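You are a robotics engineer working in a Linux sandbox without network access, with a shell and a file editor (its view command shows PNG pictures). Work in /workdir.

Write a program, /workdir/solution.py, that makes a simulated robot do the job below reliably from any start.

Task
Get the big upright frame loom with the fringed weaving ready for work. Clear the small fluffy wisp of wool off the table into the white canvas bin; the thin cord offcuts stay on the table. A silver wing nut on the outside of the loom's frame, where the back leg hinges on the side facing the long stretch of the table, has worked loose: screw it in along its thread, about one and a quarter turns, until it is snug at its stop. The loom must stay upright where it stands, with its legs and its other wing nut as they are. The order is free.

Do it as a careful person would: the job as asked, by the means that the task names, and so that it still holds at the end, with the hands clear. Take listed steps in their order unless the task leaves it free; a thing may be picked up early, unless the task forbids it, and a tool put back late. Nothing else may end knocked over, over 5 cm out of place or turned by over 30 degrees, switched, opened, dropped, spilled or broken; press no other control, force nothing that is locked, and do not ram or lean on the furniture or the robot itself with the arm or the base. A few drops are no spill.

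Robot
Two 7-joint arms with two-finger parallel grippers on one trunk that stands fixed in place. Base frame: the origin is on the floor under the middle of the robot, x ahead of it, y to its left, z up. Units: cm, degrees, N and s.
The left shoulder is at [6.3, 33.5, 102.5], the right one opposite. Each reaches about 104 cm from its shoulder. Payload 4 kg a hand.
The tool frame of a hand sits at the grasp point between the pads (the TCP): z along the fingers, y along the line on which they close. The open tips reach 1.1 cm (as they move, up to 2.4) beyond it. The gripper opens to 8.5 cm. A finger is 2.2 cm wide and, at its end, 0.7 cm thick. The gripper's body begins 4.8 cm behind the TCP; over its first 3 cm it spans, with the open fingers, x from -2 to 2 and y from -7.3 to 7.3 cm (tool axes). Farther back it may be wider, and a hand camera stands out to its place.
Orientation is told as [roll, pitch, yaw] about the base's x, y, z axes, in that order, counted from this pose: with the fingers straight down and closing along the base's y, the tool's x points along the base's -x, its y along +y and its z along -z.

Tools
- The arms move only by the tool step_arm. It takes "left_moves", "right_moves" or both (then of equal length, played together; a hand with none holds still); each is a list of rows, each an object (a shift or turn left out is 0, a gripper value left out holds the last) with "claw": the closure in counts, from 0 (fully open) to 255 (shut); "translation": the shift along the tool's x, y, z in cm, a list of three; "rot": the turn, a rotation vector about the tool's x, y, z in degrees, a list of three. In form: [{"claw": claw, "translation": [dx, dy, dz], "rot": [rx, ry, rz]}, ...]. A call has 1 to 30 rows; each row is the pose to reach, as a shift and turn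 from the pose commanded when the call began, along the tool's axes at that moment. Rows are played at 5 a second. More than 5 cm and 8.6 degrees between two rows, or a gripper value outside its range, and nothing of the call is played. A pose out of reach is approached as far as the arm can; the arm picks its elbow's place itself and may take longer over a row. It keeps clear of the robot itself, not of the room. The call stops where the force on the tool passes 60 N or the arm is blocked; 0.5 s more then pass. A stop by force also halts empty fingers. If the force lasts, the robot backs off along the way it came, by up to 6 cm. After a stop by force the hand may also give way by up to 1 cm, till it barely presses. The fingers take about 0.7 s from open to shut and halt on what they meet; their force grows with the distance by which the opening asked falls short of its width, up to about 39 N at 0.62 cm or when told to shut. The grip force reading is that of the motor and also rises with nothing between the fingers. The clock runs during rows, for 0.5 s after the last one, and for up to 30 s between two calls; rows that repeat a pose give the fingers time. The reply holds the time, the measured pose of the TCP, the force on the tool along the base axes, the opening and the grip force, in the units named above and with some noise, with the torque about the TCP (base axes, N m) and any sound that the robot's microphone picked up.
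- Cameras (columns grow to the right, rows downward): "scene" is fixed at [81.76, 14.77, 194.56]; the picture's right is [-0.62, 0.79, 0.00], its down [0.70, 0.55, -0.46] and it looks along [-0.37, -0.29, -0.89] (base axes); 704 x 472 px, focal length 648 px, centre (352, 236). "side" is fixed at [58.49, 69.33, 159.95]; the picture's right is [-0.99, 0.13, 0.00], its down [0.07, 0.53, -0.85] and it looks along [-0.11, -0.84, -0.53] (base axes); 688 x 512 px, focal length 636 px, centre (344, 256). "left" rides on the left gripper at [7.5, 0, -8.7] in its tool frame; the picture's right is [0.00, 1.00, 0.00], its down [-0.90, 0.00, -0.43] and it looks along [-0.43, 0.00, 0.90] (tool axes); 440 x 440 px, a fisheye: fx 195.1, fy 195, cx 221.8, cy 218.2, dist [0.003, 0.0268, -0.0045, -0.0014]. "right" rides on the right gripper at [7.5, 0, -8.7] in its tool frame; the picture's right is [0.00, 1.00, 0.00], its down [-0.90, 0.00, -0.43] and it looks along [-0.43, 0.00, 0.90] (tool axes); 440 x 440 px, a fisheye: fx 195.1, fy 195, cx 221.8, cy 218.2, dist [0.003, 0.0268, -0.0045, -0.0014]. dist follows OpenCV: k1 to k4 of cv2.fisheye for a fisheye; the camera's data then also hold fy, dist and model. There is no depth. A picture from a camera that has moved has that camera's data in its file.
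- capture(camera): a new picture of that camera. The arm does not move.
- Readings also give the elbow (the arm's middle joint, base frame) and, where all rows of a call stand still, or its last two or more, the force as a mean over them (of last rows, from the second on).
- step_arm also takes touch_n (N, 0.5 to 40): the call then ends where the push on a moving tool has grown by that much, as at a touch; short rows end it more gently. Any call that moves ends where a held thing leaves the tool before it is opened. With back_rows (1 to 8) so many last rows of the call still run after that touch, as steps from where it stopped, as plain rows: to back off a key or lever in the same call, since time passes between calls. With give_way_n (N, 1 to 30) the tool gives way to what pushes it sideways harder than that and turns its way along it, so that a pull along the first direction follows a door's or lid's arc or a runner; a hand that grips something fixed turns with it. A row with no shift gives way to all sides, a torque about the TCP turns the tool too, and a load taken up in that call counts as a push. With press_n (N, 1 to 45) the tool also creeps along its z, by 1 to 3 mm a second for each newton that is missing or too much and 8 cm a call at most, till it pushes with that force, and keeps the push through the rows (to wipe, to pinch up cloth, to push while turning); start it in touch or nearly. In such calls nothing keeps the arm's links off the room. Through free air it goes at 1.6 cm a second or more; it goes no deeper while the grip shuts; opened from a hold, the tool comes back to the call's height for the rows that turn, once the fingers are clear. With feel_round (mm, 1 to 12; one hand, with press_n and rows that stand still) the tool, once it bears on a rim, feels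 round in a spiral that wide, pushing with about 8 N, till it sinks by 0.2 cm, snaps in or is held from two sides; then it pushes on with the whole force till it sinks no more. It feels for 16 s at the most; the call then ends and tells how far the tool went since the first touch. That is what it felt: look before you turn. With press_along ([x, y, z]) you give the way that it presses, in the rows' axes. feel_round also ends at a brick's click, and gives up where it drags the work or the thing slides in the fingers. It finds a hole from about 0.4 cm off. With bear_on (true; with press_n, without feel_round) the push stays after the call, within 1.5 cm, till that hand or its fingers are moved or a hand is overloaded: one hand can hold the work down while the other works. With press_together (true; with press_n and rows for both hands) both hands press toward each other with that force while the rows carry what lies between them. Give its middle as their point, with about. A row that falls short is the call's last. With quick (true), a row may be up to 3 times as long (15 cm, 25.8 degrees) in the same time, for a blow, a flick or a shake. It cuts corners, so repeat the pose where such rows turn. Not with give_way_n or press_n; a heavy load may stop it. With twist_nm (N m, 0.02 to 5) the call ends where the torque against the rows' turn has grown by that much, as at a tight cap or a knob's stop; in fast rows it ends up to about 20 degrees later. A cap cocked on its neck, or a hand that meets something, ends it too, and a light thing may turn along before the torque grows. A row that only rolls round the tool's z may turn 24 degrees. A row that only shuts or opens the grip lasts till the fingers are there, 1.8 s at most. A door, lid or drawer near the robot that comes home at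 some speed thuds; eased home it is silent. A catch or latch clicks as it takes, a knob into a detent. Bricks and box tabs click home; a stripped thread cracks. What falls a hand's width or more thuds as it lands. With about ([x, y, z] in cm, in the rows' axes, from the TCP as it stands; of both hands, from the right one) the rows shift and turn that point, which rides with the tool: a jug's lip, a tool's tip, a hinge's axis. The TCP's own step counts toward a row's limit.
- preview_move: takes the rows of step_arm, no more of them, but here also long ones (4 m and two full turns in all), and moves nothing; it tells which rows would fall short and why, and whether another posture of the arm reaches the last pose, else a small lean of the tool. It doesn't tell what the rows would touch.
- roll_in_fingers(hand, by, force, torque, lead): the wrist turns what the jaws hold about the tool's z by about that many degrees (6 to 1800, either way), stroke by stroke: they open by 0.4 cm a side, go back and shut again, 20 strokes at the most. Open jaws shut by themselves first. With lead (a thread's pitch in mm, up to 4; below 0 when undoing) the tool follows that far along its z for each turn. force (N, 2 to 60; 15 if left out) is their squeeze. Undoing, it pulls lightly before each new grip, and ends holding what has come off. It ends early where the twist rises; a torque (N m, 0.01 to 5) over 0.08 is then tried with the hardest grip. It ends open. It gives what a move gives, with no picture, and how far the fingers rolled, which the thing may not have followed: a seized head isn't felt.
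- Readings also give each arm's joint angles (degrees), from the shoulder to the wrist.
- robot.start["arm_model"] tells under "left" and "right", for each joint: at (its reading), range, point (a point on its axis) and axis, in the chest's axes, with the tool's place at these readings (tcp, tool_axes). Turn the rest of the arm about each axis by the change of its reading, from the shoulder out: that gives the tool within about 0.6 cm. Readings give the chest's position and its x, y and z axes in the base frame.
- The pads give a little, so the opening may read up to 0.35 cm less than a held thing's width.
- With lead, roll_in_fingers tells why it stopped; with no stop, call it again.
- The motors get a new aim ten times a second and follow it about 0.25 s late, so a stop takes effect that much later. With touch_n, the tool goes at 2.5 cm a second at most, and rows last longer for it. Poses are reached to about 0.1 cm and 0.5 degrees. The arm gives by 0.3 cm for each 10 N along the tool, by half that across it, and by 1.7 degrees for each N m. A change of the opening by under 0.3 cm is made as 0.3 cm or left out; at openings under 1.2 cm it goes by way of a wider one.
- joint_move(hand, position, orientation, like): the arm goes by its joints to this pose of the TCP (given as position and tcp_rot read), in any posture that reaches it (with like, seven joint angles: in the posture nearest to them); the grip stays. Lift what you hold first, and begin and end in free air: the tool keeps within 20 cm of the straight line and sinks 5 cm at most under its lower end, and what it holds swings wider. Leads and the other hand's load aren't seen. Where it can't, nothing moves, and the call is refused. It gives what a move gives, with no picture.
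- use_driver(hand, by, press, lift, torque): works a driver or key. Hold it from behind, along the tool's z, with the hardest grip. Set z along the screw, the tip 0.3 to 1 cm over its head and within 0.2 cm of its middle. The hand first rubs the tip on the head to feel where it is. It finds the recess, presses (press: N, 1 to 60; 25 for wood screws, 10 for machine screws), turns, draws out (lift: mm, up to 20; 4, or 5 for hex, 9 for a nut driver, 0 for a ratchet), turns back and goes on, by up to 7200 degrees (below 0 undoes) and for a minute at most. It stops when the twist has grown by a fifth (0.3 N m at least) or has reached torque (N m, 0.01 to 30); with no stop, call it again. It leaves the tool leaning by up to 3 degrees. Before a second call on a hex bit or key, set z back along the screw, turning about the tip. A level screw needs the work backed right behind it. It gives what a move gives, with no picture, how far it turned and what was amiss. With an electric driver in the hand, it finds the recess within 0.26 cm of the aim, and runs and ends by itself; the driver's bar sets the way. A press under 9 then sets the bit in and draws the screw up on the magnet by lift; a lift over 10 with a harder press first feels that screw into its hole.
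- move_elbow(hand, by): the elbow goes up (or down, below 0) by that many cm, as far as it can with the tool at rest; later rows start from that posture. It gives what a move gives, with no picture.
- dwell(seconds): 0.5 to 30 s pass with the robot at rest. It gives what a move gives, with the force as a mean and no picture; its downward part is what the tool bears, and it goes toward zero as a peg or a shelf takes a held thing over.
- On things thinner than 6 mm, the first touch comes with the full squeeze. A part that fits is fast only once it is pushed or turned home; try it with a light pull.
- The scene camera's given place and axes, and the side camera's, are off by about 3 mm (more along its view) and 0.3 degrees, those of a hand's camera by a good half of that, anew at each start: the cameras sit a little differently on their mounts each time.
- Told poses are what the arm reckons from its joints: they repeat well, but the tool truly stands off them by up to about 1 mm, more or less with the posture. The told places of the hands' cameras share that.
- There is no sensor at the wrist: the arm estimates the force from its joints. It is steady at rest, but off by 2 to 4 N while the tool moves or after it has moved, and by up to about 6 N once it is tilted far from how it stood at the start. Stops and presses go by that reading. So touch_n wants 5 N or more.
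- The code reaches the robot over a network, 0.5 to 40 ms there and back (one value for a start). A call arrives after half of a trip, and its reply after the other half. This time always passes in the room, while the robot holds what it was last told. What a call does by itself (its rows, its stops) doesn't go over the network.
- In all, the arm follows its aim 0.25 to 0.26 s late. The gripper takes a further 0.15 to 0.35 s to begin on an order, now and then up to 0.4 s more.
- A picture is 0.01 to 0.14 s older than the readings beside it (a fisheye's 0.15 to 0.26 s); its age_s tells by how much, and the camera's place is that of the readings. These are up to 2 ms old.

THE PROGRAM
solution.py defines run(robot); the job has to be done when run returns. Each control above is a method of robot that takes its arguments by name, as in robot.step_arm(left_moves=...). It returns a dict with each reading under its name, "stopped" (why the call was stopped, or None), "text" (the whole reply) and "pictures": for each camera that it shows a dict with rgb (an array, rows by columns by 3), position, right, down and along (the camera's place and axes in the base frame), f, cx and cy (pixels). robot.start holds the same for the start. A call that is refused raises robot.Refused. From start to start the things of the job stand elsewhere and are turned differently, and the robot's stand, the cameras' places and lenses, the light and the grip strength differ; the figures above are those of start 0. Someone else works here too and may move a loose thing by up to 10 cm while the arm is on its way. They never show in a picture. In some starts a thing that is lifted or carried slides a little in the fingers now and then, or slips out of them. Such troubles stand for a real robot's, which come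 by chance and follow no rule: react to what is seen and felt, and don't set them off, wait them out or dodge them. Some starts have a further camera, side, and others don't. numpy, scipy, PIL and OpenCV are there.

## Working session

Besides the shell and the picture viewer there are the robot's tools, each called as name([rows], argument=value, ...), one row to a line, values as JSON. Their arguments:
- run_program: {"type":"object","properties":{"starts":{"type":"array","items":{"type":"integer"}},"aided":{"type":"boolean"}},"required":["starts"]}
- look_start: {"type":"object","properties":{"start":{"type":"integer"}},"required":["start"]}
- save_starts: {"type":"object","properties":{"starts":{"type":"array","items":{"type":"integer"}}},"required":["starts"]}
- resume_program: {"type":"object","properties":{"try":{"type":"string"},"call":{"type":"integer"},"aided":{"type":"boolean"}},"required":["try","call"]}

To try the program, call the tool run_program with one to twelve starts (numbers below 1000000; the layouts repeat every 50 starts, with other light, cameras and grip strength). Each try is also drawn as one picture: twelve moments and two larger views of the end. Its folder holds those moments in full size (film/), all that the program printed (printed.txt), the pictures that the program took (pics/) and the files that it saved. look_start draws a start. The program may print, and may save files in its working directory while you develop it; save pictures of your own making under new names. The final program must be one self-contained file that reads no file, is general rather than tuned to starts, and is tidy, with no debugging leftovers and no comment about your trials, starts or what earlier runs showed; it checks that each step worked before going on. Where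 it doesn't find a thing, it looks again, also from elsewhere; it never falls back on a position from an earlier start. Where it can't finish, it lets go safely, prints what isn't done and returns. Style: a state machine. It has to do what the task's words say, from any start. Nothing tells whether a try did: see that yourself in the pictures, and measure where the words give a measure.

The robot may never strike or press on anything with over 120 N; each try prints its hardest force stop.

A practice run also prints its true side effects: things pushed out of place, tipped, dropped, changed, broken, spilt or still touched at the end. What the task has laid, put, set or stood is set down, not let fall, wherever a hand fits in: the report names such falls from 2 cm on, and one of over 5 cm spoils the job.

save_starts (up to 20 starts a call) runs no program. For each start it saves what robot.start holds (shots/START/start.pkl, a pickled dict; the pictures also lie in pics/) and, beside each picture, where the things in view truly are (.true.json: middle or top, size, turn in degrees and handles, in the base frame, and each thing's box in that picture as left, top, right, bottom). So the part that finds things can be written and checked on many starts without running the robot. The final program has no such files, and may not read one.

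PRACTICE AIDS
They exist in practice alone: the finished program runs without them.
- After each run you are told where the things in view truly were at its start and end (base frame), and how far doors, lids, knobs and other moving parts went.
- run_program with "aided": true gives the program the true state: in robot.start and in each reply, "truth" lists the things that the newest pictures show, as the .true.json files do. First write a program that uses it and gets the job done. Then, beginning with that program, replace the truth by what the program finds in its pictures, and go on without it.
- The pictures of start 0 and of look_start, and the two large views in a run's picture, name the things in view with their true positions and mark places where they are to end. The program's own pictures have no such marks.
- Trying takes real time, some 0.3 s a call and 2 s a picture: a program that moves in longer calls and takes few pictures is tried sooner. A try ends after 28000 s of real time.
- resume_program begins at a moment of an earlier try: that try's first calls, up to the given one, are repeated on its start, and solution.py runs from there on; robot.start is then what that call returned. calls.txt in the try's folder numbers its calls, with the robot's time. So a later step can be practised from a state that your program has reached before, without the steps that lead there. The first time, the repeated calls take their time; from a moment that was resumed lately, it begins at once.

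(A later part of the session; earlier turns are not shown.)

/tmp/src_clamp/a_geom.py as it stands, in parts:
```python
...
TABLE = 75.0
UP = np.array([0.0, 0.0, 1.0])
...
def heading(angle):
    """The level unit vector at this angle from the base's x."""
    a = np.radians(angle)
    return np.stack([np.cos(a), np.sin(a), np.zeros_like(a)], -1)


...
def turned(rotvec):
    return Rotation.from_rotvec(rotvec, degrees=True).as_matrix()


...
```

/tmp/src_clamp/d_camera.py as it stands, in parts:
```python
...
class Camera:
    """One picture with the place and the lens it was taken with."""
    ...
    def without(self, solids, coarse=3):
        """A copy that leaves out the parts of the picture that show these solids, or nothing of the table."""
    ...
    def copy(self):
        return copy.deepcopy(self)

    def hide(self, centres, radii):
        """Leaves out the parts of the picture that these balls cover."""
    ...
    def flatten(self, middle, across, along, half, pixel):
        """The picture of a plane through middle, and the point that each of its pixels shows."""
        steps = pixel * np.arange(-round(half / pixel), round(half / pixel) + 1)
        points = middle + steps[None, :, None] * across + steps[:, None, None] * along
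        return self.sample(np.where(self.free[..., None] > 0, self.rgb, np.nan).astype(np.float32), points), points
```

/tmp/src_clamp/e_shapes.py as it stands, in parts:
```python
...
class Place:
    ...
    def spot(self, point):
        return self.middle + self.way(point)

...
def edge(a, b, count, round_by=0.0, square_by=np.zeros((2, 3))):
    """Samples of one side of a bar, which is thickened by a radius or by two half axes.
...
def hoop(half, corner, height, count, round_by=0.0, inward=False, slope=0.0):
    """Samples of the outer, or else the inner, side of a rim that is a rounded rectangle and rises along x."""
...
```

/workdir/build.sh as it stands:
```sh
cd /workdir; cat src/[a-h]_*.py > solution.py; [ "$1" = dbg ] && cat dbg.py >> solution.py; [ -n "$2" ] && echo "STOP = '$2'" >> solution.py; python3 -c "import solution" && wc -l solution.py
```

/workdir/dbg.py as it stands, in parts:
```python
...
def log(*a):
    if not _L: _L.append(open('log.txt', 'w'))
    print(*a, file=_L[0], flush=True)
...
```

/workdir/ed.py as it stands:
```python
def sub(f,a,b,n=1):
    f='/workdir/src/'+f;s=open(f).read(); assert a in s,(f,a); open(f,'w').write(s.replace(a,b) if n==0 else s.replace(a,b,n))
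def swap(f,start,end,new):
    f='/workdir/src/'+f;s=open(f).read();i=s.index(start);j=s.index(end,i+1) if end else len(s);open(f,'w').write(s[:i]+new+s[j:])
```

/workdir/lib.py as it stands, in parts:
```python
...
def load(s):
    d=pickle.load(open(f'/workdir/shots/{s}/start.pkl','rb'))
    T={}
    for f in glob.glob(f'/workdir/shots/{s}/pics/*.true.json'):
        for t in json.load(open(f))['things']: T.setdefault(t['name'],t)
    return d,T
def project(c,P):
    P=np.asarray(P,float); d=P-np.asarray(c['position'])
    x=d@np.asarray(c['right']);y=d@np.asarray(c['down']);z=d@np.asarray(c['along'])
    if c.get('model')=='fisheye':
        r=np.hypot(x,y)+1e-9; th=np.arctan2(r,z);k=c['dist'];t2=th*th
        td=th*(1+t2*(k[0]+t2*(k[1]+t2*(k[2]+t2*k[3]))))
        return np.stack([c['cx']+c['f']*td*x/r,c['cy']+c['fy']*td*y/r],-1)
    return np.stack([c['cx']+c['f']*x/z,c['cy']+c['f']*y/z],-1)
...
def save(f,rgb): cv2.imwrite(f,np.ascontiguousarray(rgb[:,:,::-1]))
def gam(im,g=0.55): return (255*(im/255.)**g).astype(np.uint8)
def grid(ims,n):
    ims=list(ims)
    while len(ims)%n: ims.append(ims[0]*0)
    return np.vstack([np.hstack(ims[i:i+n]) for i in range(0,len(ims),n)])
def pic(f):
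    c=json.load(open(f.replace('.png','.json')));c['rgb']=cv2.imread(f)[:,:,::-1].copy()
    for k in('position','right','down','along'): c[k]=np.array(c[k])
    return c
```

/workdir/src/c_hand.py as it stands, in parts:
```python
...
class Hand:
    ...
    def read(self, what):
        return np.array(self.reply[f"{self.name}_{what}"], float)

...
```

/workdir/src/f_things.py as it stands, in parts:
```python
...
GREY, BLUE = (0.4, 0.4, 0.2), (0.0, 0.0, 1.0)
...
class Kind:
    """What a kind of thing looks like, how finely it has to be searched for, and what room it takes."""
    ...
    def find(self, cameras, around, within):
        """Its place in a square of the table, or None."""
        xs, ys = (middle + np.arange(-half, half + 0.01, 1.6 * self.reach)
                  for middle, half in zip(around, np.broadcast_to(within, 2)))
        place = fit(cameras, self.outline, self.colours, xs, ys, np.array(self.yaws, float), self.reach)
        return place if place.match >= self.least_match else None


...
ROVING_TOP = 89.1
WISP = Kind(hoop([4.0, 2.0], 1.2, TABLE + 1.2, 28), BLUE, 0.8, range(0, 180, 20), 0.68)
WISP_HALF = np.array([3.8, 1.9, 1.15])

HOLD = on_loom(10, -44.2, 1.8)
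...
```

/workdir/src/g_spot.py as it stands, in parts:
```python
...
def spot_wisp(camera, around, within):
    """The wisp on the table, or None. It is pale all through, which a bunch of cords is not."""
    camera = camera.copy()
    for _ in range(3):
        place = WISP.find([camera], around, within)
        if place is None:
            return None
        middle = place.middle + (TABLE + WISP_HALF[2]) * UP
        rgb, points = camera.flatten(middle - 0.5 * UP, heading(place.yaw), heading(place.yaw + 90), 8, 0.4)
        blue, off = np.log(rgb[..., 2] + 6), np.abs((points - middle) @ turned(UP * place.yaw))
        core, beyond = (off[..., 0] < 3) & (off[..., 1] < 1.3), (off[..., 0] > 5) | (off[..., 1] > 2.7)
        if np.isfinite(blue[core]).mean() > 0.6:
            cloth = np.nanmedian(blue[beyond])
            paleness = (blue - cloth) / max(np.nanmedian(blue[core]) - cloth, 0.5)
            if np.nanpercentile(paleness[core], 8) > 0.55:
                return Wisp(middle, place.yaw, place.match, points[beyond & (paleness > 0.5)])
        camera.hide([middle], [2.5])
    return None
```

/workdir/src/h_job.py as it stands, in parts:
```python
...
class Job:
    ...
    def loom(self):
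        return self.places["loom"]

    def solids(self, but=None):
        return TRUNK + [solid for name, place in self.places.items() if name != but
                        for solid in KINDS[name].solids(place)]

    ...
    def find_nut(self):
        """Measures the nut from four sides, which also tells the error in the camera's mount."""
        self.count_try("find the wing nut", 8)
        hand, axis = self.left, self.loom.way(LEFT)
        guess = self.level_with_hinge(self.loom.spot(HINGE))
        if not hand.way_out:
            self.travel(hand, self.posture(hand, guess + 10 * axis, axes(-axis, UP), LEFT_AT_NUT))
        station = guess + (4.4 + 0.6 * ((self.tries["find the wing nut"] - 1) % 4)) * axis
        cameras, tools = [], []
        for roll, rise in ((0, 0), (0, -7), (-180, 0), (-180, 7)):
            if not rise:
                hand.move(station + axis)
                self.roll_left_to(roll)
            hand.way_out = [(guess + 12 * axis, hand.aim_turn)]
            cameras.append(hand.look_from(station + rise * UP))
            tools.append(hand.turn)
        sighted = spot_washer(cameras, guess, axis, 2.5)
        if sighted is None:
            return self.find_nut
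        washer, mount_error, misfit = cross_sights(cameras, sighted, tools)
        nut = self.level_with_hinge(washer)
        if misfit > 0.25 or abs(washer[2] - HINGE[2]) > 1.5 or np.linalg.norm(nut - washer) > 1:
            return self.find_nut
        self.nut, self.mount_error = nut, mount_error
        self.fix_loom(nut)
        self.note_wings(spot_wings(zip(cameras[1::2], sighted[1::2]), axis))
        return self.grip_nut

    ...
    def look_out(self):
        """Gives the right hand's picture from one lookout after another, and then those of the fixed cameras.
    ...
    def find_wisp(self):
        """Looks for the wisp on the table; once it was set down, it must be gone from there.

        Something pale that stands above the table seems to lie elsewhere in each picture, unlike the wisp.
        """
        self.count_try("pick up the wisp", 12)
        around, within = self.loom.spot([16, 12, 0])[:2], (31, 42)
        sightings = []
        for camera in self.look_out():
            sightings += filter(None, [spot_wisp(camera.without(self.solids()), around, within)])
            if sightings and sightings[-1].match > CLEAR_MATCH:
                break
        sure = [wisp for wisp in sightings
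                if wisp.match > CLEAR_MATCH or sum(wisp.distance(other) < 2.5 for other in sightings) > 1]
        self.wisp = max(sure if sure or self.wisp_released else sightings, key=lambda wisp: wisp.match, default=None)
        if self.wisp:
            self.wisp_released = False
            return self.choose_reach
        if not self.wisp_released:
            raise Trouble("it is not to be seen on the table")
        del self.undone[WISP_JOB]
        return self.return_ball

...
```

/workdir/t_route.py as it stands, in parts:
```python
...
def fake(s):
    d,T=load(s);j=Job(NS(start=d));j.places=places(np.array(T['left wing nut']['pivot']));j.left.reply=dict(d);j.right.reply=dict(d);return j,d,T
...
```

```bash
cd /workdir; cat src/c_hand.py src/d_camera.py src/e_shapes.py; cat t_fw.py; cat sm.sh lg.sh lgw.sh
```

```text
# ---------------------------------------------------------------- driving a hand

class Hand:
    """One arm of the robot; keeps its last readings and the pose it was told to take."""

    def __init__(self, robot, name):
        self.robot, self.name = robot, name
        self.chain = Chain(robot.start, name)
        self.reply = robot.start
        self.aim, self.aim_turn = self.position, self.turn
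        self.way_out = []

    def read(self, what):
        return np.array(self.reply[f"{self.name}_{what}"], float)

    @property
    def position(self):
        return self.read("position")

    @property
    def turn(self):
        return matrix_of(self.read("tcp_rot"))

    @property
    def joints(self):
        return self.read("joint angles")

    @property
    def opening(self):
        return float(self.read("width"))

    def _arrive(self, reply, position, turn):
        """Notes a move's reply and tells whether the move got to its end."""
        self.reply = reply
        arrived = not reply["stopped"] and np.linalg.norm(self.position - position) < 1.5
        self.aim, self.aim_turn = (position, turn) if arrived else (self.position, self.turn)
        return arrived

    def follow(self, poses, claw=None, stride=2.0, swing=8.0, **guards):
        """Takes the tool through the poses on straight lines; False if it was stopped."""
        path, (position, turn) = [], (self.aim, self.aim_turn)
        for next_position, next_turn in poses:
            shift, rotvec = next_position - position, rotvec_of(next_turn @ turn.T)
            rows = int(np.ceil(max(np.linalg.norm(shift) / stride - 0.1, np.linalg.norm(rotvec) / swing, 1)))
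            path += [(position + shift * k / rows, turned(rotvec * k / rows) @ turn) for k in range(1, rows + 1)]
            position, turn = next_position, next_turn
        for first in range(0, len(path), 20):
            part = path[first:first + 20]
            moves = [{"translation": ((p - self.aim) @ self.aim_turn).tolist(),
                      "rot": rotvec_of(self.aim_turn.T @ t).tolist(),
                      **({} if claw is None else {"claw": claw})} for p, t in part]
            if not self._arrive(self.robot.step_arm(**{f"{self.name}_moves": moves}, **guards), *part[-1]):
                return False
        return True

    def move(self, position=None, turn=None, **how):
        return self.follow([(self.aim if position is None else position,
                             self.aim_turn if turn is None else turn)], **how)

    def creep(self, shift, step=0.15):
        """Goes along a line in short steps, and at each makes up for half of what the tool has strayed from it."""
        start, way, amends = self.aim, unit(shift), 0
        for share in np.linspace(0, 1, int(np.linalg.norm(shift) / step) + 2)[1:]:
            amends -= 0.5 * np.cross(way, np.cross(self.position - start, way))
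            self.move(start + share * shift + amends)

    def swing_to(self, q):
        """Goes straight by the joints, in pieces short enough to leave the arm no other way."""
        start = self.joints
        pieces = int(np.ceil(np.abs((q - start)[:6]).max() / 40 + 1e-6))
        for k in range(1, pieces + 1):
            posture = start + (q - start) * k / pieces
            position, turn = (x[0] for x in self.chain.forward(posture[None])[:2])
            try:
                reply = self.robot.joint_move(hand=self.name, position=position.tolist(),
                                              orientation=rpy_of(turn).tolist(), like=posture.tolist())
                arrived = self._arrive(reply, position, turn)
            except self.robot.Refused:
                arrived = self.follow(self.poses(np.linspace(self.joints, posture, 8)[1:]))
                self.match_elbow(posture)
            if not arrived:
                raise Trouble(f"the {self.name} arm was stopped on its way")

    def poses(self, postures):
        return list(zip(*self.chain.forward(postures)[:2]))

    def match_elbow(self, q):
        """Swings the elbow to the height that it has in this posture."""
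        wanted, elbow = self.chain.forward(np.array([q, self.joints]))[2][:, 3, 2]
        if abs(wanted - elbow) > 0.5:
            self.reply = self.robot.move_elbow(hand=self.name, by=float(wanted - elbow))

    def roll(self, by, swing=8.0):
        """Turns the tool about its own z."""
        return self.follow([(self.aim, self.aim_turn @ turned(UP * by * k / 4)) for k in range(1, 5)]
                           if abs(by) > 90 else [(self.aim, self.aim_turn @ turned(UP * by))], swing=swing)

    def open_to(self, opening):
        self.move(claw=claw_for(opening))

    def back_out(self):
        """Takes the tool along its noted way out, from the pose that lies nearest."""
        for _ in range(4):
            if self.way_out:
                nearest = np.argmin([np.linalg.norm(position - self.aim) for position, _ in self.way_out])
                if self.follow(self.way_out[min(nearest + 1, len(self.way_out) - 1):]):
                    self.way_out = []
        if self.way_out:
            raise Trouble(f"the {self.name} hand cannot back out")

    def wait(self, seconds=0.5):
        self.reply = self.robot.dwell(seconds=seconds)

    def solids(self):
        centres, radii = self.chain.body(self.joints[None], self.opening)
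        return [balls(centres[0, radii >= 4], radii[radii >= 4] + 3)]

    def mask(self, camera):
        """Leaves this arm out of a picture."""
        centres, radii = self.chain.body(self.joints[None], self.opening)
        tcp, tool = (x[0] for x in self.chain.forward(self.joints[None])[:2])
        centres = (centres[0] - tcp) @ tool @ self.turn.T + self.position
        far_enough = np.linalg.norm(centres - camera.position, axis=1) > 1.7 * radii
        camera.hide(centres[far_enough], radii[far_enough])
        return camera

    def look(self):
        self.wait()
        return self.mask(Camera(self.robot.capture(camera=self.name)["pictures"][self.name]))

    def look_from(self, position):
        self.move(position, claw=0)
        return self.look()


# ---------------------------------------------------------------- seeing

class Camera:
    """One picture with the place and the lens it was taken with."""

    def __init__(self, picture):
        self.rgb = picture["rgb"]
        self.position = np.array(picture["position"], float)
        self.axes = np.array([picture[name] for name in ("right", "down", "along")], float)
        self.focal = np.array([picture["f"], picture.get("fy", picture["f"])])
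        self.centre = np.array([picture["cx"], picture["cy"]])
        self.fisheye = picture.get("model") == "fisheye"
        self.bend = np.r_[picture["dist"][::-1], 1.0] if self.fisheye else None
        self.free = np.ones(self.rgb.shape[:2], np.uint8)
        if self.fisheye:
            self.free = cv2.circle(0 * self.free, tuple(map(int, self.centre)), int(1.08 * self.focal[0]), 1, -1)

    def project(self, points):
        seen = (points - self.position) @ self.axes.T
        if self.fisheye:
            aside = np.hypot(seen[..., 0], seen[..., 1]) + 1e-9
            angle = np.arctan2(aside, seen[..., 2])
            scale = angle * np.polyval(self.bend, angle ** 2) / aside
        else:
            scale = 1 / np.maximum(seen[..., 2], 1e-3)
        return self.centre + self.focal * seen[..., :2] * scale[..., None]

    def rays(self, pixels):
        flat = (pixels - self.centre) / self.focal
        ahead = np.ones(flat.shape[:-1])
        if self.fisheye:
            angles, aside = np.linspace(1e-4, 1.5, 150), np.linalg.norm(flat, axis=-1) + 1e-9
            ahead = aside / np.tan(np.interp(aside, angles * np.polyval(self.bend, angles ** 2), angles))
        return unit(np.concatenate([flat, ahead[..., None]], -1) @ self.axes)

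    def without(self, solids, coarse=3):
        """A copy that leaves out the parts of the picture that show these solids, or nothing of the table."""
        rows, columns = self.free.shape
        pixels = np.stack(np.meshgrid(np.arange(0, columns, coarse), np.arange(0, rows, coarse)), -1) + coarse // 2
        rays = self.rays(pixels)
        depth = np.minimum((TABLE + 1 - self.position[2]) / np.minimum(rays[..., 2], -1e-3), 200)
        gone, clear = np.zeros(depth.shape), np.ones(depth.shape, bool)
        for _ in range(60):
            going = clear & (gone < depth)
            gap = least_gap(solids, self.position + gone[going, None] * rays[going])
            gone[going] += np.maximum(gap, 0.6)
            clear[going] = gap > 0.3
        other = self.copy()
        other.free *= np.kron(clear, np.ones((coarse, coarse), np.uint8))[:rows, :columns]
        return other

    def copy(self):
        return copy.deepcopy(self)

    def hide(self, centres, radii):
        """Leaves out the parts of the picture that these balls cover."""
        for centre, radius in zip(centres, radii):
            sight = centre - self.position
            if sight @ self.axes[2] > 0.3 * np.linalg.norm(sight):
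                ring = heading(np.arange(0, 360, 30)) @ axes(sight, self.axes[0]).T
                outline = np.clip(self.project(centre + radius * ring), -5000, 5000)
                cv2.fillPoly(self.free, [outline.astype(np.int32)], 0)

    def shade(self, weights, blur):
        """The logarithm of a mix of the colours, which shadows only shift; not a number where nothing is seen."""
        mix = cv2.GaussianBlur(self.rgb.astype(np.float32) @ np.float32(weights), (0, 0), blur)
        return np.where(self.free > 0, np.log(mix + 6), np.nan).astype(np.float32)

    def sample(self, layer, points):
        """A layer's values at points that are given in rows and columns."""
        return cv2.remap(layer, self.project(points).astype(np.float32), None, cv2.INTER_LINEAR,
                         borderValue=(np.nan,) * 4)

    def flatten(self, middle, across, along, half, pixel):
        """The picture of a plane through middle, and the point that each of its pixels shows."""
        steps = pixel * np.arange(-round(half / pixel), round(half / pixel) + 1)
        points = middle + steps[None, :, None] * across + steps[:, None, None] * along
        return self.sample(np.where(self.free[..., None] > 0, self.rgb, np.nan).astype(np.float32), points), points


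@dataclass
class Place:
    """Where a thing stands on the table, and how well the pictures bear that out."""
    middle: np.ndarray
    yaw: float
    match: float = 0.0

    def way(self, vector):
        return turned(UP * self.yaw) @ vector

    def spot(self, point):
        return self.middle + self.way(point)

    def distance(self, other):
        return np.linalg.norm(self.middle - other.middle)


def edge(a, b, count, round_by=0.0, square_by=np.zeros((2, 3))):
    """Samples of one side of a bar, which is thickened by a radius or by two half axes.

    A row holds a point, the tangent, the radius and the half axes. The bar's outside lies toward
    the cross product of the tangent and the line of sight.
    """
    points = np.linspace(a, b, count)
    return np.c_[points, np.tile(np.r_[unit(points[1] - points[0]), round_by, np.ravel(square_by)], (count, 1))]


def bar(a, b, count, **thickness):
    return np.vstack([edge(a, b, count, **thickness), edge(b, a, count, **thickness)])


def hoop(half, corner, height, count, round_by=0.0, inward=False, slope=0.0):
    """Samples of the outer, or else the inner, side of a rim that is a rounded rectangle and rises along x."""
    outward = heading(np.arange(0.5, 360))
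    fine = corner * outward + np.sign(outward) * np.r_[np.broadcast_to(half, 2) - corner, 0] + height * UP
    fine[:, 2] += slope * fine[:, 0]
    length = np.r_[0, np.cumsum(np.linalg.norm(np.roll(fine, -1, 0) - fine, axis=1))]
    index = np.interp((np.arange(count) + 0.5) / count * length[-1], length, np.arange(361))
    points = fine[index.astype(int)] + (index % 1)[:, None] * (np.roll(fine, -1, 0) - fine)[index.astype(int)]
    tangents = np.cross(heading(index + 0.5), UP) * (-1 if inward else 1)
    return np.c_[points, tangents, np.full(count, round_by), np.zeros((count, 6))]


def contrast(camera, layer, outline, poses, reach):
    """For each pose (x, y, yaw) and sample: how much brighter it is just inside the outline than just outside."""
    turn = turned(UP * poses[:, 2:]).transpose(0, 2, 1).astype(np.float32)
    points, tangents, wide, deep = (outline[:, i:i + 3].astype(np.float32) @ turn for i in (0, 3, 7, 10))
    points[..., :2] += poses[:, None, :2]
    outward = unit(np.cross(tangents, points - camera.position))
    radius = outline[:, 6] + np.abs(np.sum(outward * wide, -1)) + np.abs(np.sum(outward * deep, -1))
    inside, outside = (camera.sample(layer, points + (radius + step)[..., None] * outward) for step in (-reach, reach))
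    return np.tanh((inside - outside) / 0.6)


def fit(cameras, outline, colours, xs, ys, yaws, reach=0.6):
    """The place at which an outline matches the pictures best, searched over a grid and then refined."""
    layers = [camera.shade(colours, 0.8) for camera in cameras]
    dice = np.random.default_rng(0)

    def contrasts(poses, reach):
        return np.hstack([contrast(camera, layer, outline, poses, reach) for camera, layer in zip(cameras, layers)])

    def best(poses, reach, count):
        parts = np.array_split(poses, len(poses) // 2000 + 1)
        merit = np.concatenate([np.nansum(contrasts(part, reach), 1) for part in parts])
        return poses[np.argsort(-merit)[:count]]

    poses = best(np.stack(np.meshgrid(xs, ys, yaws), -1).reshape(-1, 3), reach, 20)
    spread = np.array([np.ptp(values[:2]) for values in (xs, ys, yaws)], float)
    for narrow in (0.6, 0.4, 0.25, 0.15, 0.1, 0.06):
        tries = poses + narrow * spread * dice.normal(size=(12, len(poses), 3))
        poses = best(np.vstack([poses, *tries]), reach * min(1, 0.45 + narrow), 20)
    x, y, yaw = poses[0]
    found = contrasts(poses[:1], reach)
    return Place(np.array([x, y, 0]), yaw, np.nansum(found) / max(np.isfinite(found).sum(), 0.7 * len(outline)))
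from t_route import *
from lib import *
np.set_printoptions(precision=1)
j,d,T=fake(6);ims=[]
for n in (591,626,631,634,637,658,663,666):
    p=pic(f'runs/038_start6/pics/{n}_right.png');c=Camera(p).without(j.solids())
    w=spot_wisp(c,j.loom.spot([16,12,0])[:2],(31,42));im=gam(c.rgb,.8).copy();im[c.free==0]//=2
    print(n,c.position,w and (w.middle,w.match))
    if w: cv2.circle(im,tuple(c.project(w.middle).astype(int).tolist()),16,(255,0,255),1)
    ims.append(im)
save('/tmp/v.png',grid(ims,4))
# one line per run: sequence of states
for d in runs/$1_*; do echo "$(basename $d) side:$(ls $d/pics | grep -c 000_side.png) $(grep -o -E '^[a-z_]+|TROUBLE|REFUSED|sound|Traceback' $d/log.txt | sed 's/find_bar/B/;s/aim_at_bar/A/;s/steady_loom/S/;s/find_nut/N/;s/grip_nut/g/;s/turn_nut/t/;s/check_nut/c/;s/survey//;s/leave_loom//;s/look_around/|/;s/find_wisp/F/;s/choose_reach//;s/reach_in/r/;s/grip_wisp/G/;s/carry_wisp/C/;s/set_down/D/;s/check_wisp/k/;s/return_ball/b/;s/finish//;s/withdraw/w/;s/drag_wisp/(drag)/;s/push_ball/(push)/' | tr -d '\n') $(grep aim_at $d/log.txt | sed 's/.*err//') $(grep turn_nut $d/log.txt | sed 's/.*true \([-0-9.]*\).*/\1/' | tr '\n' ' ')"; done
n=$(ls runs|tail -1|cut -c1-3); for d in runs/${1:-$n}_*$2; do echo "== $d"; sed 's/array//g;s/  */ /g;s/stopped in row//;s/(right hand): //;s/(left hand): /L /;s/the force on the tool changed by as much as was asked.*/touch/;s/nut \[[^]]*\] yaw [-0-9.]* wings/wg/;s/ cpu[01] / /' $d/log.txt | grep -v -E "^(finish|leave_loom|check_wisp|survey|look_around|steady)"; done
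bash lg.sh $1 $2 | grep -v -E "^(find_nut|turn_nut|check_nut|grip_nut)| touch$|^ [.~]"
```

```bash
cd /workdir; cat lib.py t_route.py | head -80; bash lgw.sh 050 start128922; bash lgw.sh 050 start343821
```

```text
import pickle,json,glob,numpy as np,cv2
def load(s):
    d=pickle.load(open(f'/workdir/shots/{s}/start.pkl','rb'))
    T={}
    for f in glob.glob(f'/workdir/shots/{s}/pics/*.true.json'):
        for t in json.load(open(f))['things']: T.setdefault(t['name'],t)
    return d,T
def project(c,P):
    P=np.asarray(P,float); d=P-np.asarray(c['position'])
    x=d@np.asarray(c['right']);y=d@np.asarray(c['down']);z=d@np.asarray(c['along'])
    if c.get('model')=='fisheye':
        r=np.hypot(x,y)+1e-9; th=np.arctan2(r,z);k=c['dist'];t2=th*th
        td=th*(1+t2*(k[0]+t2*(k[1]+t2*(k[2]+t2*k[3]))))
        return np.stack([c['cx']+c['f']*td*x/r,c['cy']+c['fy']*td*y/r],-1)
    return np.stack([c['cx']+c['f']*x/z,c['cy']+c['f']*y/z],-1)
def ray(c,uv):
    uv=np.asarray(uv,float)
    a=(uv[...,0]-c['cx'])/c['f'];b=(uv[...,1]-c['cy'])/c.get('fy',c['f'])
    if c.get('model')=='fisheye':
        td=np.hypot(a,b)+1e-12;th=td.copy();k=c['dist']
        for _ in range(12):
            t2=th*th; th=td/(1+t2*(k[0]+t2*(k[1]+t2*(k[2]+t2*k[3]))))
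        s=np.sin(th)/td; a,b,z=a*s,b*s,np.cos(th)
    else: z=np.ones_like(a)
    v=a[...,None]*np.asarray(c['right'])+b[...,None]*np.asarray(c['down'])+z[...,None]*np.asarray(c['along'])
    return v/np.linalg.norm(v,axis=-1,keepdims=True)
def ortho(c,o,u,v,nu,nv):
    i,j=np.meshgrid(np.arange(nu),np.arange(nv))
    P=np.asarray(o,float)+i[...,None]*np.asarray(u,float)+j[...,None]*np.asarray(v,float)
    m=project(c,P).astype(np.float32)
    return cv2.remap(c['rgb'],m[...,0],m[...,1],cv2.INTER_CUBIC)
def save(f,rgb): cv2.imwrite(f,np.ascontiguousarray(rgb[:,:,::-1]))
def gam(im,g=0.55): return (255*(im/255.)**g).astype(np.uint8)
def grid(ims,n):
    ims=list(ims)
    while len(ims)%n: ims.append(ims[0]*0)
    return np.vstack([np.hstack(ims[i:i+n]) for i in range(0,len(ims),n)])
def pic(f):
    c=json.load(open(f.replace('.png','.json')));c['rgb']=cv2.imread(f)[:,:,::-1].copy()
    for k in('position','right','down','along'): c[k]=np.array(c[k])
    return c
import sys,time;from lib import load
from solution import *
from types import SimpleNamespace as NS
np.set_printoptions(precision=0,suppress=True,linewidth=170)
def places(nut):
    n=nut*[1,1,0];P=lambda x,y:Place(n+[x,y,0],0)
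    return {'loom':P(0,0),'bin':P(-5.1,31.9),'spool':P(-13.8,12),'rope ball':P(27.1,10.4),'round basket':P(29,41),'square basket':P(30,-39.5)}
def fake(s):
    d,T=load(s);j=Job(NS(start=d));j.places=places(np.array(T['left wing nut']['pivot']));j.left.reply=dict(d);j.right.reply=dict(d);return j,d,T
def go(j,h,q,name,out):
    o=j.left if h is j.right else j.right
    pl=j.planner(h,extra=o.solids());a=h.joints
    try:
        r=pl.route(a,q);m=min(pl.room_between(x,y,8.5)[0] for x,y in zip([a,*r],r));out.append('%s %d %.1f'%(name,len(r),m))
    except Trouble as e: out.append(name+' FAIL %s'%pl.room(np.array([a,q])))
    h.reply[h.name+'_joint angles']=q
if __name__=='__main__':
  for s in map(int,sys.argv[1:]):
    j,d,T=fake(s);out=[];L=j.loom
    def P(h,p,R,seed,name):
        try: q=j.posture(h,p,R,seed);go(j,h,q,name,out);return q
        except Trouble as e: out.append(name+' UNREACH')
    P(j.right,L.spot(HOLD)+10*FRONT,axes(-FRONT,LEAN),RIGHT_AT_BAR,'bar')
    P(j.left,L.spot(HINGE)+10*LEFT,axes(-LEFT,UP),LEFT_AT_NUT,'nut')
    for i,(p,z) in enumerate(SURVEYS):
        q=P(j.left,L.spot(p),axes(z,UP),LEFT_LOOKING,'sv%d'%i)
        pass
    go(j,j.left,LEFT_PARKED,'park',out)
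    for i,(p,z) in enumerate(LOOKOUTS):
        q=P(j.right,L.spot(p),axes(z,UP),RIGHT_LOOKING,'lo%d'%i)
        pass
    print(s,L.middle[:2],' | '.join(out))
== runs/050_start128922
find_bar #10 t16 cpu2 err [-0.14, 0.12, 0.0]
aim_at_bar #13 t19 err [-0.14, 0.04, 0.0]
 TROUBLE 4 tries to find the wing nut failed
find_wisp #152 t194 cpu4 [ 84.9 -16.7] 22 m0.93 lit13 true [84.9, -16.8, 76.1] -158.0 0
choose_reach #152 t194 cpu3 w8.4 grip_wisp room [1.2 1.5 1.8 1.9 3. 4.5]
reach_in #160 t211 
grip_wisp #167 t218 at [ 82.9 -15.5 89.2] w3.56 true [83.5, -17.2, 86.7] -155.0 18
 ! 170 joint_move stopped the held thing left the tool; the commanded pose is now the measured one
 sound 170 thud
carry_wisp #173 t228 cpu3 at [ 77.1 -13.1 105.3] w0.00 true [76.7, -22.9, 76.9] -103.0 90
 TROUBLE it is not to be seen on the table
find_wisp #187 t244 cpu3 true [76.7, -22.9, 76.9] -103.0 90
== runs/050_start343821
find_bar #10 t17 cpu3 err [-0.02, 0.18, 0.0]
aim_at_bar #13 t19 err [-0.01, 0.04, 0.0]
find_wisp #143 t193 cpu5 [ 94.8 -16.4] 38 m0.91 lit15 true [94.9, -16.4, 76.1] 42.0 0
choose_reach #143 t193 cpu27 w4.7 push_ball room [1.1 0.8 0.9 1.7 2.9 4.3]
reach_in #149 t235 
push_ball #150 t239 ball [ 76.8 -11. ] true [77.2, -11.1, 80.7] -89.0 0
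withdraw #151 t241 
find_wisp #157 t248 [ 94.8 -16.3] 38 m0.97 lit4 ball [ 77.1 -10.8] true [77.2, -11.1, 80.7] -89.0 0 true [94.9, -16.4, 76.1] 42.0 0
choose_reach #157 t248 cpu3 w6.3 grip_wisp room [2.9 3.1 3.7 4.1 4.5 4.6]
reach_in #167 t271 cpu2 
grip_wisp #173 t279 at [ 86.7 -18.6 92. ] w1.77 true [88.3, -19.2, 90.4] -2.0 12
carry_wisp #180 t292 cpu4 at [ 51.2 7. 107. ] w1.77 true [51.1, 8.1, 105.0] 108.0 13
set_down #187 t306 at [ 51.1 7.1 107. ] w5.13 true [51.3, 7.9, 90.2] 108.0 0
find_wisp #203 t328 cpu2 ball [ 77.1 -10.9] true [77.2, -11.1, 80.7] -89.0 0 true [51.3, 7.9, 90.2] 108.0 0
return_ball #208 t332 cpu7 ball [ 77.1 -10.8] true [77.2, -11.1, 80.7] -89.0 0
reach_in #213 t350 
push_ball #215 t356 ball [ 83.2 -13.8] true [82.5, -16.6, 80.7] -97.0 0
withdraw #216 t358 
return_ball #223 t366 cpu10 ball [ 82.3 -16.4] true [82.5, -16.6, 80.7] -97.0 0
return_ball #228 t377 cpu8 ball [ 82.3 -16.4] true [82.5, -16.6, 80.7] -97.0 0
return_ball #233 t388 cpu8 ball [ 82.3 -16.4] true [82.5, -16.6, 80.7] -97.0 0
 TROUBLE 4 tries to push the rope ball back failed
return_ball #238 t398 ball [ 82.4 -16.4] true [82.5, -16.6, 80.7] -97.0 0
```

```bash
cd /workdir; ls runs/050_start128922/pics/*.png | tail -14; cat > t_edge.py <<'E'
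from lib import *
import sys
ims=[]
W=np.array([76.7,-22.9,76.9])
for n in ('200_right','205_right','209_right','212_right','215_right','201_scene'):
    p=pic(f'runs/050_start128922/pics/{n}.png');u=project(p,W).astype(int);r=45
    im=cv2.copyMakeBorder(p['rgb'],r,r,r,r,0)[u[1]:u[1]+2*r,u[0]:u[0]+2*r]
    ims.append(cv2.resize(gam(im,.8),(360,360),interpolation=cv2.INTER_CUBIC));print(n,p['position'],u)
save('/tmp/v.png',grid(ims,3))
E
python3 t_edge.py; python3 -c "
import json,glob
for t in json.load(open('shots/6/pics/000_scene.true.json'))['things']:
    if 'wisp' in t['name']: print(t)"
```

```text
runs/050_start128922/pics/149_left.png
runs/050_start128922/pics/161_left.png
runs/050_start128922/pics/165_left.png
runs/050_start128922/pics/169_scene.png
runs/050_start128922/pics/177_right.png
runs/050_start128922/pics/178_scene.png
runs/050_start128922/pics/186_right.png
runs/050_start128922/pics/200_right.png
runs/050_start128922/pics/201_scene.png
runs/050_start128922/pics/205_right.png
runs/050_start128922/pics/206_scene.png
runs/050_start128922/pics/209_right.png
runs/050_start128922/pics/212_right.png
runs/050_start128922/pics/215_right.png
200_right [ 79.06  -7.33 115.1 ] [188 256]
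205_right [ 66.28   0.67 121.39] [309 184]
209_right [ 76.67  -5.22 119.6 ] [298 249]
212_right [ 67.7   -1.85 127.54] [270 213]
215_right [ 56.85   9.08 125.2 ] [351 209]
201_scene [ 44.26  25.67 197.5 ] [236 136]
{'name': 'wisp of wool', 'centre': [74.6, -8.4, 76.1], 'size': [7.6, 3.8, 2.3], 'yaw': -85.0, 'tilt': 0, 'foot_top_z': [75.0, 77.3], 'box': [176, 320, 223, 386]}
```

View /tmp/v.png

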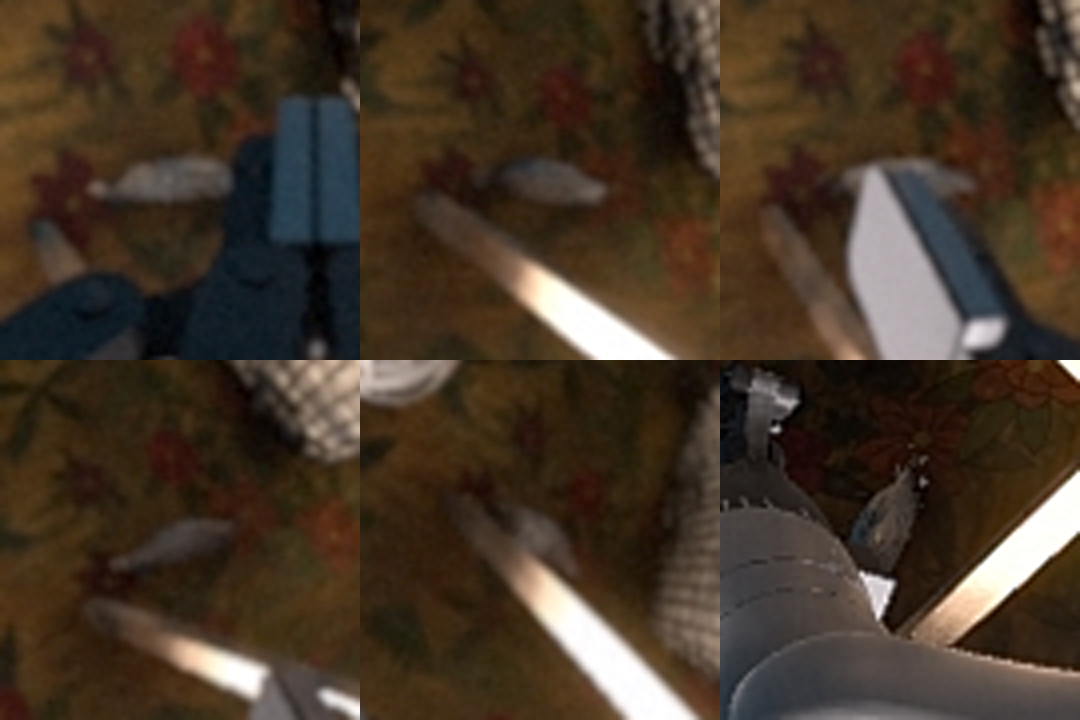

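```bash
cd /workdir; cat > /tmp/e.py <<'E'
from ed import *
sub('f_things.py','''WISP = Kind(hoop([4.0, 2.0], 1.2, TABLE + 1.2, 28), BLUE, 0.8, range(0, 180, 20), 0.68)
WISP_HALF = np.array([3.8, 1.9, 1.15])
''','''WISP_FLAT, WISP_ON_EDGE = np.array([3.8, 1.9, 1.15]), np.array([3.6, 1.2, 1.9])
''')
swap('g_spot.py','@dataclass\nclass Wisp','        camera.hide([middle], [2.5])','''@dataclass
class Wisp(Place):
    """The wisp's place, its half sizes as it lies, and the spots around it where cords or other pale things lie."""
    half: np.ndarray = None
    litter: np.ndarray = None


def spot_wisp(camera, around, within, half):
    """The wisp on the table, or None. It is pale all through, which a bunch of cords is not."""
    camera = camera.copy()
    kind = Kind(hoop(1.05 * half[:2], 1.2, TABLE + half[2], 28), BLUE, 0.8, range(0, 180, 20), 0.68)
    for _ in range(3):
        place = kind.find([camera], around, within)
        if place is None:
            return None
        middle = place.middle + (TABLE + half[2]) * UP
        rgb, points = camera.flatten(middle - 0.5 * UP, heading(place.yaw), heading(place.yaw + 90), 8, 0.4)
        blue, off = np.log(rgb[..., 2] + 6), np.abs((points - middle) @ turned(UP * place.yaw))[..., :2]
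        core, beyond = (off < half[:2] - [0.8, 0.6]).all(-1), (off > half[:2] + [1.2, 0.8]).any(-1)
        if np.isfinite(blue[core]).mean() > 0.6:
            cloth = np.nanmedian(blue[beyond])
            paleness = (blue - cloth) / max(np.nanmedian(blue[core]) - cloth, 0.5)
            if np.nanpercentile(paleness[core], 8) > 0.55:
                return Wisp(middle, place.yaw, place.match, half, points[beyond & (paleness > 0.5)])
''')
E
cat ed.py; PYTHONPATH=. python3 /tmp/e.py; tail -8 src/g_spot.py; grep -n "WISP_HALF\|spot_wisp" src/*
```

```text
def sub(f,a,b,n=1):
    f='/workdir/src/'+f;s=open(f).read(); assert a in s,(f,a); open(f,'w').write(s.replace(a,b) if n==0 else s.replace(a,b,n))
def swap(f,start,end,new):
    f='/workdir/src/'+f;s=open(f).read();i=s.index(start);j=s.index(end,i+1) if end else len(s);open(f,'w').write(s[:i]+new+s[j:])
        core, beyond = (off < half[:2] - [0.8, 0.6]).all(-1), (off > half[:2] + [1.2, 0.8]).any(-1)
        if np.isfinite(blue[core]).mean() > 0.6:
            cloth = np.nanmedian(blue[beyond])
            paleness = (blue - cloth) / max(np.nanmedian(blue[core]) - cloth, 0.5)
            if np.nanpercentile(paleness[core], 8) > 0.55:
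                return Wisp(middle, place.yaw, place.match, half, points[beyond & (paleness > 0.5)])
        camera.hide([middle], [2.5])
    return None
src/b_arm.py:172:        outline = heading(np.arange(0, 360, 10)) * WISP_HALF @ turned(UP * wisp.yaw).T - shift[:, None, None] * along
src/g_spot.py:88:def spot_wisp(camera, around, within, half):
src/h_job.py:365:            sightings += filter(None, [spot_wisp(camera.without(self.solids()), around, within)])
src/h_job.py:436:            seen = spot_wisp(hand.look().without(self.solids()), self.wisp.middle[:2], 12)
src/h_job.py:504:        spot = planned.middle + (ROVING_TOP + WISP_HALF[2]) * UP
```

```bash
cd /workdir; cat > /tmp/e.py <<'E'
from ed import *
sub('b_arm.py','''        outline = heading(np.arange(0, 360, 10)) * WISP_HALF @ turned(UP * wisp.yaw).T - shift[:, None, None] * along''','''        outline = heading(np.arange(0, 360, 10)) * wisp.half @ turned(UP * wisp.yaw).T - shift[:, None, None] * along''')
sub('h_job.py','self.wisp.middle[:2], 12)','self.wisp.middle[:2], 12, self.wisp.half)')
sub('h_job.py','(ROVING_TOP + WISP_HALF[2])','(ROVING_TOP + self.wisp.half[2])')
sub('h_job.py','''        Something pale that stands above the table seems to lie elsewhere in each picture, unlike the wisp.
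''','''        Something pale that stands above the table seems to lie elsewhere in each picture, unlike the wisp.
        Where it has slipped from the fingers it may stand on its edge.
''')
sub('h_job.py','''        sightings = []
        for camera in self.look_out():
            sightings += filter(None, [spot_wisp(camera.without(self.solids()), around, within)])
''','''        lies, sightings = [WISP_FLAT, WISP_ON_EDGE] if self.held and not self.wisp_released else [WISP_FLAT], []
        for camera in self.look_out():
            seen = [spot_wisp(camera.without(self.solids()), around, within, half) for half in lies]
            sightings += sorted(filter(None, seen), key=lambda wisp: wisp.match)[-1:]
''')
sub('h_job.py','misfit > 0.25','misfit > 0.35')
E
PYTHONPATH=. python3 /tmp/e.py; bash build.sh; cat > t_edge.py <<'E'
from t_route import *
from lib import *
import re,glob,os
from multiprocessing import Pool
np.set_printoptions(precision=1)
def one(a):
    d,fs=a;s=int(d.split('start')[1]);j,_,T=fake(s%50);out=[]
    L=open(d+'/log.txt').read()
    tr=re.findall(r'find_wisp.* true (\[[^]]*\])',L)
    for f in fs:
        c=Camera(pic(f)).without(j.solids());o=os.path.basename(f)[:-4]
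        for h in (WISP_FLAT,WISP_ON_EDGE):
            w=spot_wisp(c,j.loom.spot([16,12,0])[:2],(31,42),h);o+=' | '+('%s %.0f %.2f'%(w.middle[:2],w.yaw,w.match) if w else '-')
        out.append(o)
    return d+' '+' '.join(tr)+'\n  '+'\n  '.join(out)
A=[('runs/050_start128922',[f'runs/050_start128922/pics/{n}.png' for n in ('177_right','200_right','205_right','209_right','212_right','215_right','201_scene','206_scene')])]
for d in sorted(glob.glob('runs/049_*'))[:10]: A.append((d,sorted(glob.glob(d+'/pics/*_right.png'))[-4:]))
with Pool(8) as p:
    for r in p.map(one,A): print(r)
E
OMP_NUM_THREADS=1 python3 t_edge.py
```

```text
1466 solution.py
runs/050_start128922 [84.9, -16.8, 76.1] [76.7, -22.9, 76.9]
  177_right | [ 84.7 -16.8] 21 0.93 | [ 84.3 -16.5] -7 0.71
  200_right | - | [ 77.1 -21.8] 81 0.89
  205_right | [ 56.7 -15.9] 4 0.68 | [ 76.7 -23.8] 78 0.96
  209_right | [ 53.8 -35.3] 90 0.85 | [ 50.  -33.1] 19 0.88
  212_right | - | [ 76.9 -23.2] 78 0.90
  215_right | - | -
  201_scene | [ 92.4 -23. ] 91 0.80 | [ 71.7 -22.9] 57 0.79
  206_scene | [ 74.8 -10.7] 40 0.77 | [ 75.  -20.2] 84 0.80
runs/049_start100 [82.5, -30.6, 76.1] [50.8, 10.1, 90.2]
  212_right | - | -
  217_right | [ 56.  -43.9] 60 0.80 | [ 49.7 -42.5] 16 0.73
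  220_right | - | -
  223_right | - | [ 64.1 -12.8] 55 0.91
runs/049_start101 [71.4, -27.3, 76.1] [47.2, 12.4, 90.2]
  211_right | [ 51.  -20.2] 14 0.73 | [ 53.  -19.1] -7 0.69
  216_right | [ 66.6 -25.6] 14 0.72 | [ 45.3 -36.8] 16 0.83
  219_right | - | -
  225_right | - | [ 49.2 -24.5] 54 0.70
runs/049_start102 [77.8, -23.0, 76.1] [51.8, 12.0, 90.2]
  227_right | - | -
  232_right | [ 71.4 -26.4] 8 0.71 | [ 48.7 -37.9] 15 0.80
  235_right | - | -
  238_right | - | [ 53.7 -26.5] 54 0.69
runs/049_start103 [73.1, -14.4, 76.1] [51.8, 13.4, 90.2]
  214_right | - | -
  219_right | [ 71.8 -26.7] 190 0.70 | [ 49.8 -38.4] 16 0.80
  222_right | - | [64.3 -8.6] 57 0.88
  225_right | - | [ 54.9 -26.6] 59 0.70
runs/049_start104 [88.7, -17.7, 76.1] [56.2, 17.1, 90.2]
  190_right | - | -
  205_right | - | -
  210_right | [ 79.3 -22.6] 153 0.69 | [ 53.7 -34.8] 16 0.85
  213_right | - | -
runs/049_start105 [94.2, -9.2, 76.1] [94.2, -9.2, 76.1] [51.0, 12.7, 90.2]
  239_right | - | [74.9 -6.4] 115 0.70
  242_right | [79.5 -1.4] 167 0.71 | -
  246_right | - | [64.4 -8.2] 57 0.81
  262_right | - | [64.5 -8.3] 56 0.84
runs/049_start107 [79.8, -20.9, 76.1] [51.0, 12.4, 90.2]
  215_right | [ 55.5 -21.9] 8 0.72 | [63.9 -8.7] 54 0.91
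  220_right | [ 70.7 -27.4] 6 0.73 | [ 47.6 -39.1] 18 0.83
  223_right | - | [63.8 -8.5] 54 0.87
  226_right | - | -
runs/049_start108 [82.8, -23.4, 76.1] [56.3, 13.7, 90.2]
  210_right | - | [ 63.6 -19.3] -8 0.68
  215_right | [ 76.8 -25.9] 13 0.71 | [ 54.9 -37.3] 15 0.79
  218_right | - | -
  221_right | - | [ 59.6 -24.9] 55 0.70
runs/049_start109 [82.5, -23.0, 76.1] [51.7, 13.1, 90.2]
  210_right | - | [64.3 -8.2] 57 0.83
  215_right | [ 54.5 -40.3] 54 0.73 | [ 48.  -38.8] 15 0.81
  218_right | - | [64.3 -8.3] 58 0.85
  221_right | - | [64. -8.] 55 0.94
runs/049_start111 [72.7, -30.6, 76.1] [50.9, 7.0, 90.2]
  211_right | - | -
  216_right | - | [ 49.4 -44. ] 16 0.80
  219_right | - | -
  222_right | - | [ 54.7 -32. ] 56 0.69
```

```bash
cd /workdir; cat > t_e2.py <<'E'
from lib import *
ims=[]
for d,n,W in (('049_start109','210',[64.3,-8.2]),('049_start109','221',[64.3,-8.2]),('049_start100','223',[64.1,-12.8]),('049_start107','215',[63.9,-8.7]),('049_start103','222',[64.3,-8.6]),('049_start105','262',[64.4,-8.2])):
    p=pic(f'runs/{d}/pics/{n}_right.png');u=project(p,W+[76.5]).astype(int);r=45
    im=cv2.copyMakeBorder(p['rgb'],r,r,r,r,0)[u[1]:u[1]+2*r,u[0]:u[0]+2*r]
    ims.append(cv2.resize(gam(im,.8),(300,300),interpolation=cv2.INTER_CUBIC))
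save('/tmp/v.png',grid(ims,3))
d,T=load(9)
for k,t in T.items(): print(k,t.get('centre') or t.get('pivot'),t.get('size'),t.get('yaw'))
E
python3 t_e2.py
```

```text
wisp of wool [82.5, -23.0, 76.1] [7.6, 3.8, 2.3] -27.0
left wing nut [56.4, -18.8, 112.8] None None
frame loom [51.8, -42.5, 102.8] [45.0, 28.6, 55.6] -90.0
chunky yarn ball [52.2, 5.2, 91.8] [6.6, 6.3, 5.4] -90.0
left loom leg [64.0, -19.9, 95.0] None None
cotton fringe cord [37.2, -28.1, 80.8] None None
canvas storage bin [52.1, 12.8, 86.5] [26.1, 21.7, 23.0] -90.0
cotton warp spool [42.6, -7.3, 82.5] [8.1, 8.1, 15.0] -90.0
coil of white roving [51.6, 9.8, 82.5] [15.0, 14.6, 13.2] -90.0
```

View /tmp/v.png

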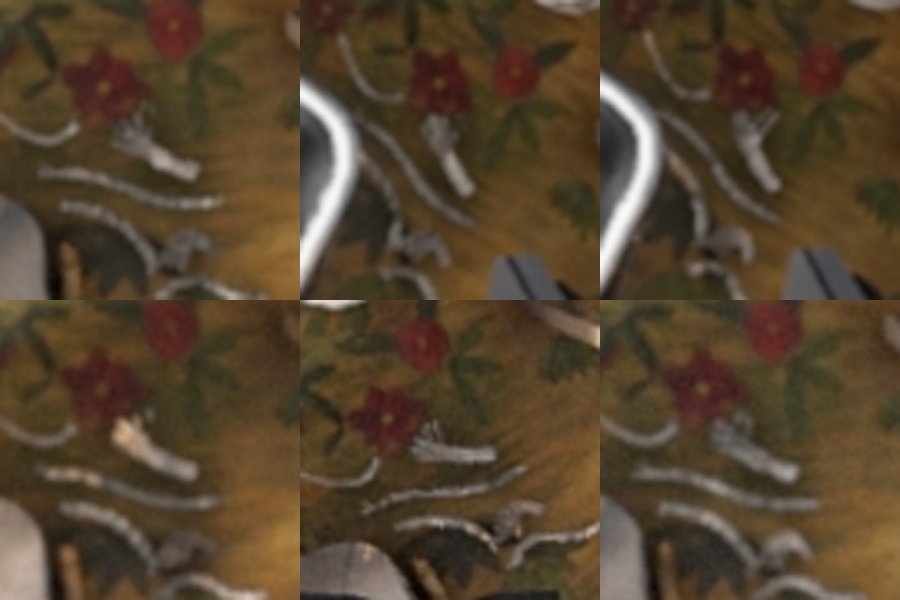

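```bash
cd /workdir; cat > t_e3.py <<'E'
from t_route import *
from lib import *
np.set_printoptions(precision=2)
C=[('050_start128922',n,[76.7,-22.9]) for n in ('200','205','212')]+[('049_start109','210',[64.3,-8.2]),('049_start109','218',[64.3,-8.2]),('049_start109','221',[64.3,-8.2]),('049_start100','223',[64.1,-12.8]),('049_start107','215',[63.9,-8.7]),('049_start107','223',[63.9,-8.7]),('049_start103','222',[64.3,-8.6]),('049_start105','262',[64.4,-8.2]),('049_start105','246',[64.4,-8.2])]
for d,n,W in C:
    c=Camera(pic(f'runs/{d}/pics/{n}_right.png'));o=f'{d} {n}'
    for half,reach in (([3.8,1.26],.8),([3.6,1.4],.8),([3.6,1.4],.55),([3.6,1.6],.8)):
        k=Kind(hoop(np.array(half),1.2,TABLE+1.9,28),BLUE,reach,range(0,180,20),0.)
        p=k.find([c],W,3);m=p.middle+76.9*UP
        rgb,pts=c.flatten(m,heading(p.yaw),heading(p.yaw+90),8,0.2)
        blue,off=np.log(rgb[...,2]+6),np.abs((pts-m)@turned(UP*p.yaw))[...,:2]
        core,bey=(off<[2.1,.9]).all(-1),(off>[4.8,2.2]).any(-1)
        cl=np.nanmedian(blue[bey]);pal=(blue-cl)/max(np.nanmedian(blue[core])-cl,.5)
        o+=' | m%.2f p%.2f'%(p.match,np.nanpercentile(pal[core],8))
    print(o)
E
OMP_NUM_THREADS=1 python3 t_e3.py
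```

```text
050_start128922 200 | m0.89 p0.70 | m0.91 p0.72 | m0.83 p0.76 | m0.74 p0.53
050_start128922 205 | m0.95 p0.85 | m0.95 p0.85 | m0.92 p0.84 | m0.93 p0.85
050_start128922 212 | m0.90 p0.72 | m0.88 p0.70 | m0.81 p0.71 | m0.84 p0.73
049_start109 210 | m0.82 p0.08 | m0.74 p-0.19 | m0.55 p-0.30 | m0.53 p-0.35
049_start109 218 | m0.84 p0.25 | m0.77 p-0.14 | m0.56 p-0.21 | m0.55 p-0.44
049_start109 221 | m0.94 p0.44 | m0.91 p0.39 | m0.77 p0.14 | m0.69 p-0.26
049_start100 223 | m0.91 p0.41 | m0.88 p0.36 | m0.70 p-0.06 | m0.65 p-0.35
049_start107 215 | m0.91 p0.19 | m0.83 p-0.02 | m0.61 p-0.15 | m0.60 p-0.29
049_start107 223 | m0.87 p0.32 | m0.82 p0.18 | m0.67 p0.04 | m0.60 p-0.23
049_start103 222 | m0.88 p0.16 | m0.71 p-0.34 | m0.53 p-0.63 | m0.58 p-0.61
049_start105 262 | m0.83 p0.06 | m0.69 p-0.31 | m0.61 p-0.32 | m0.58 p-0.42
049_start105 246 | m0.81 p0.31 | m0.64 p-0.33 | m0.55 p-0.39 | m0.53 p-0.50
```

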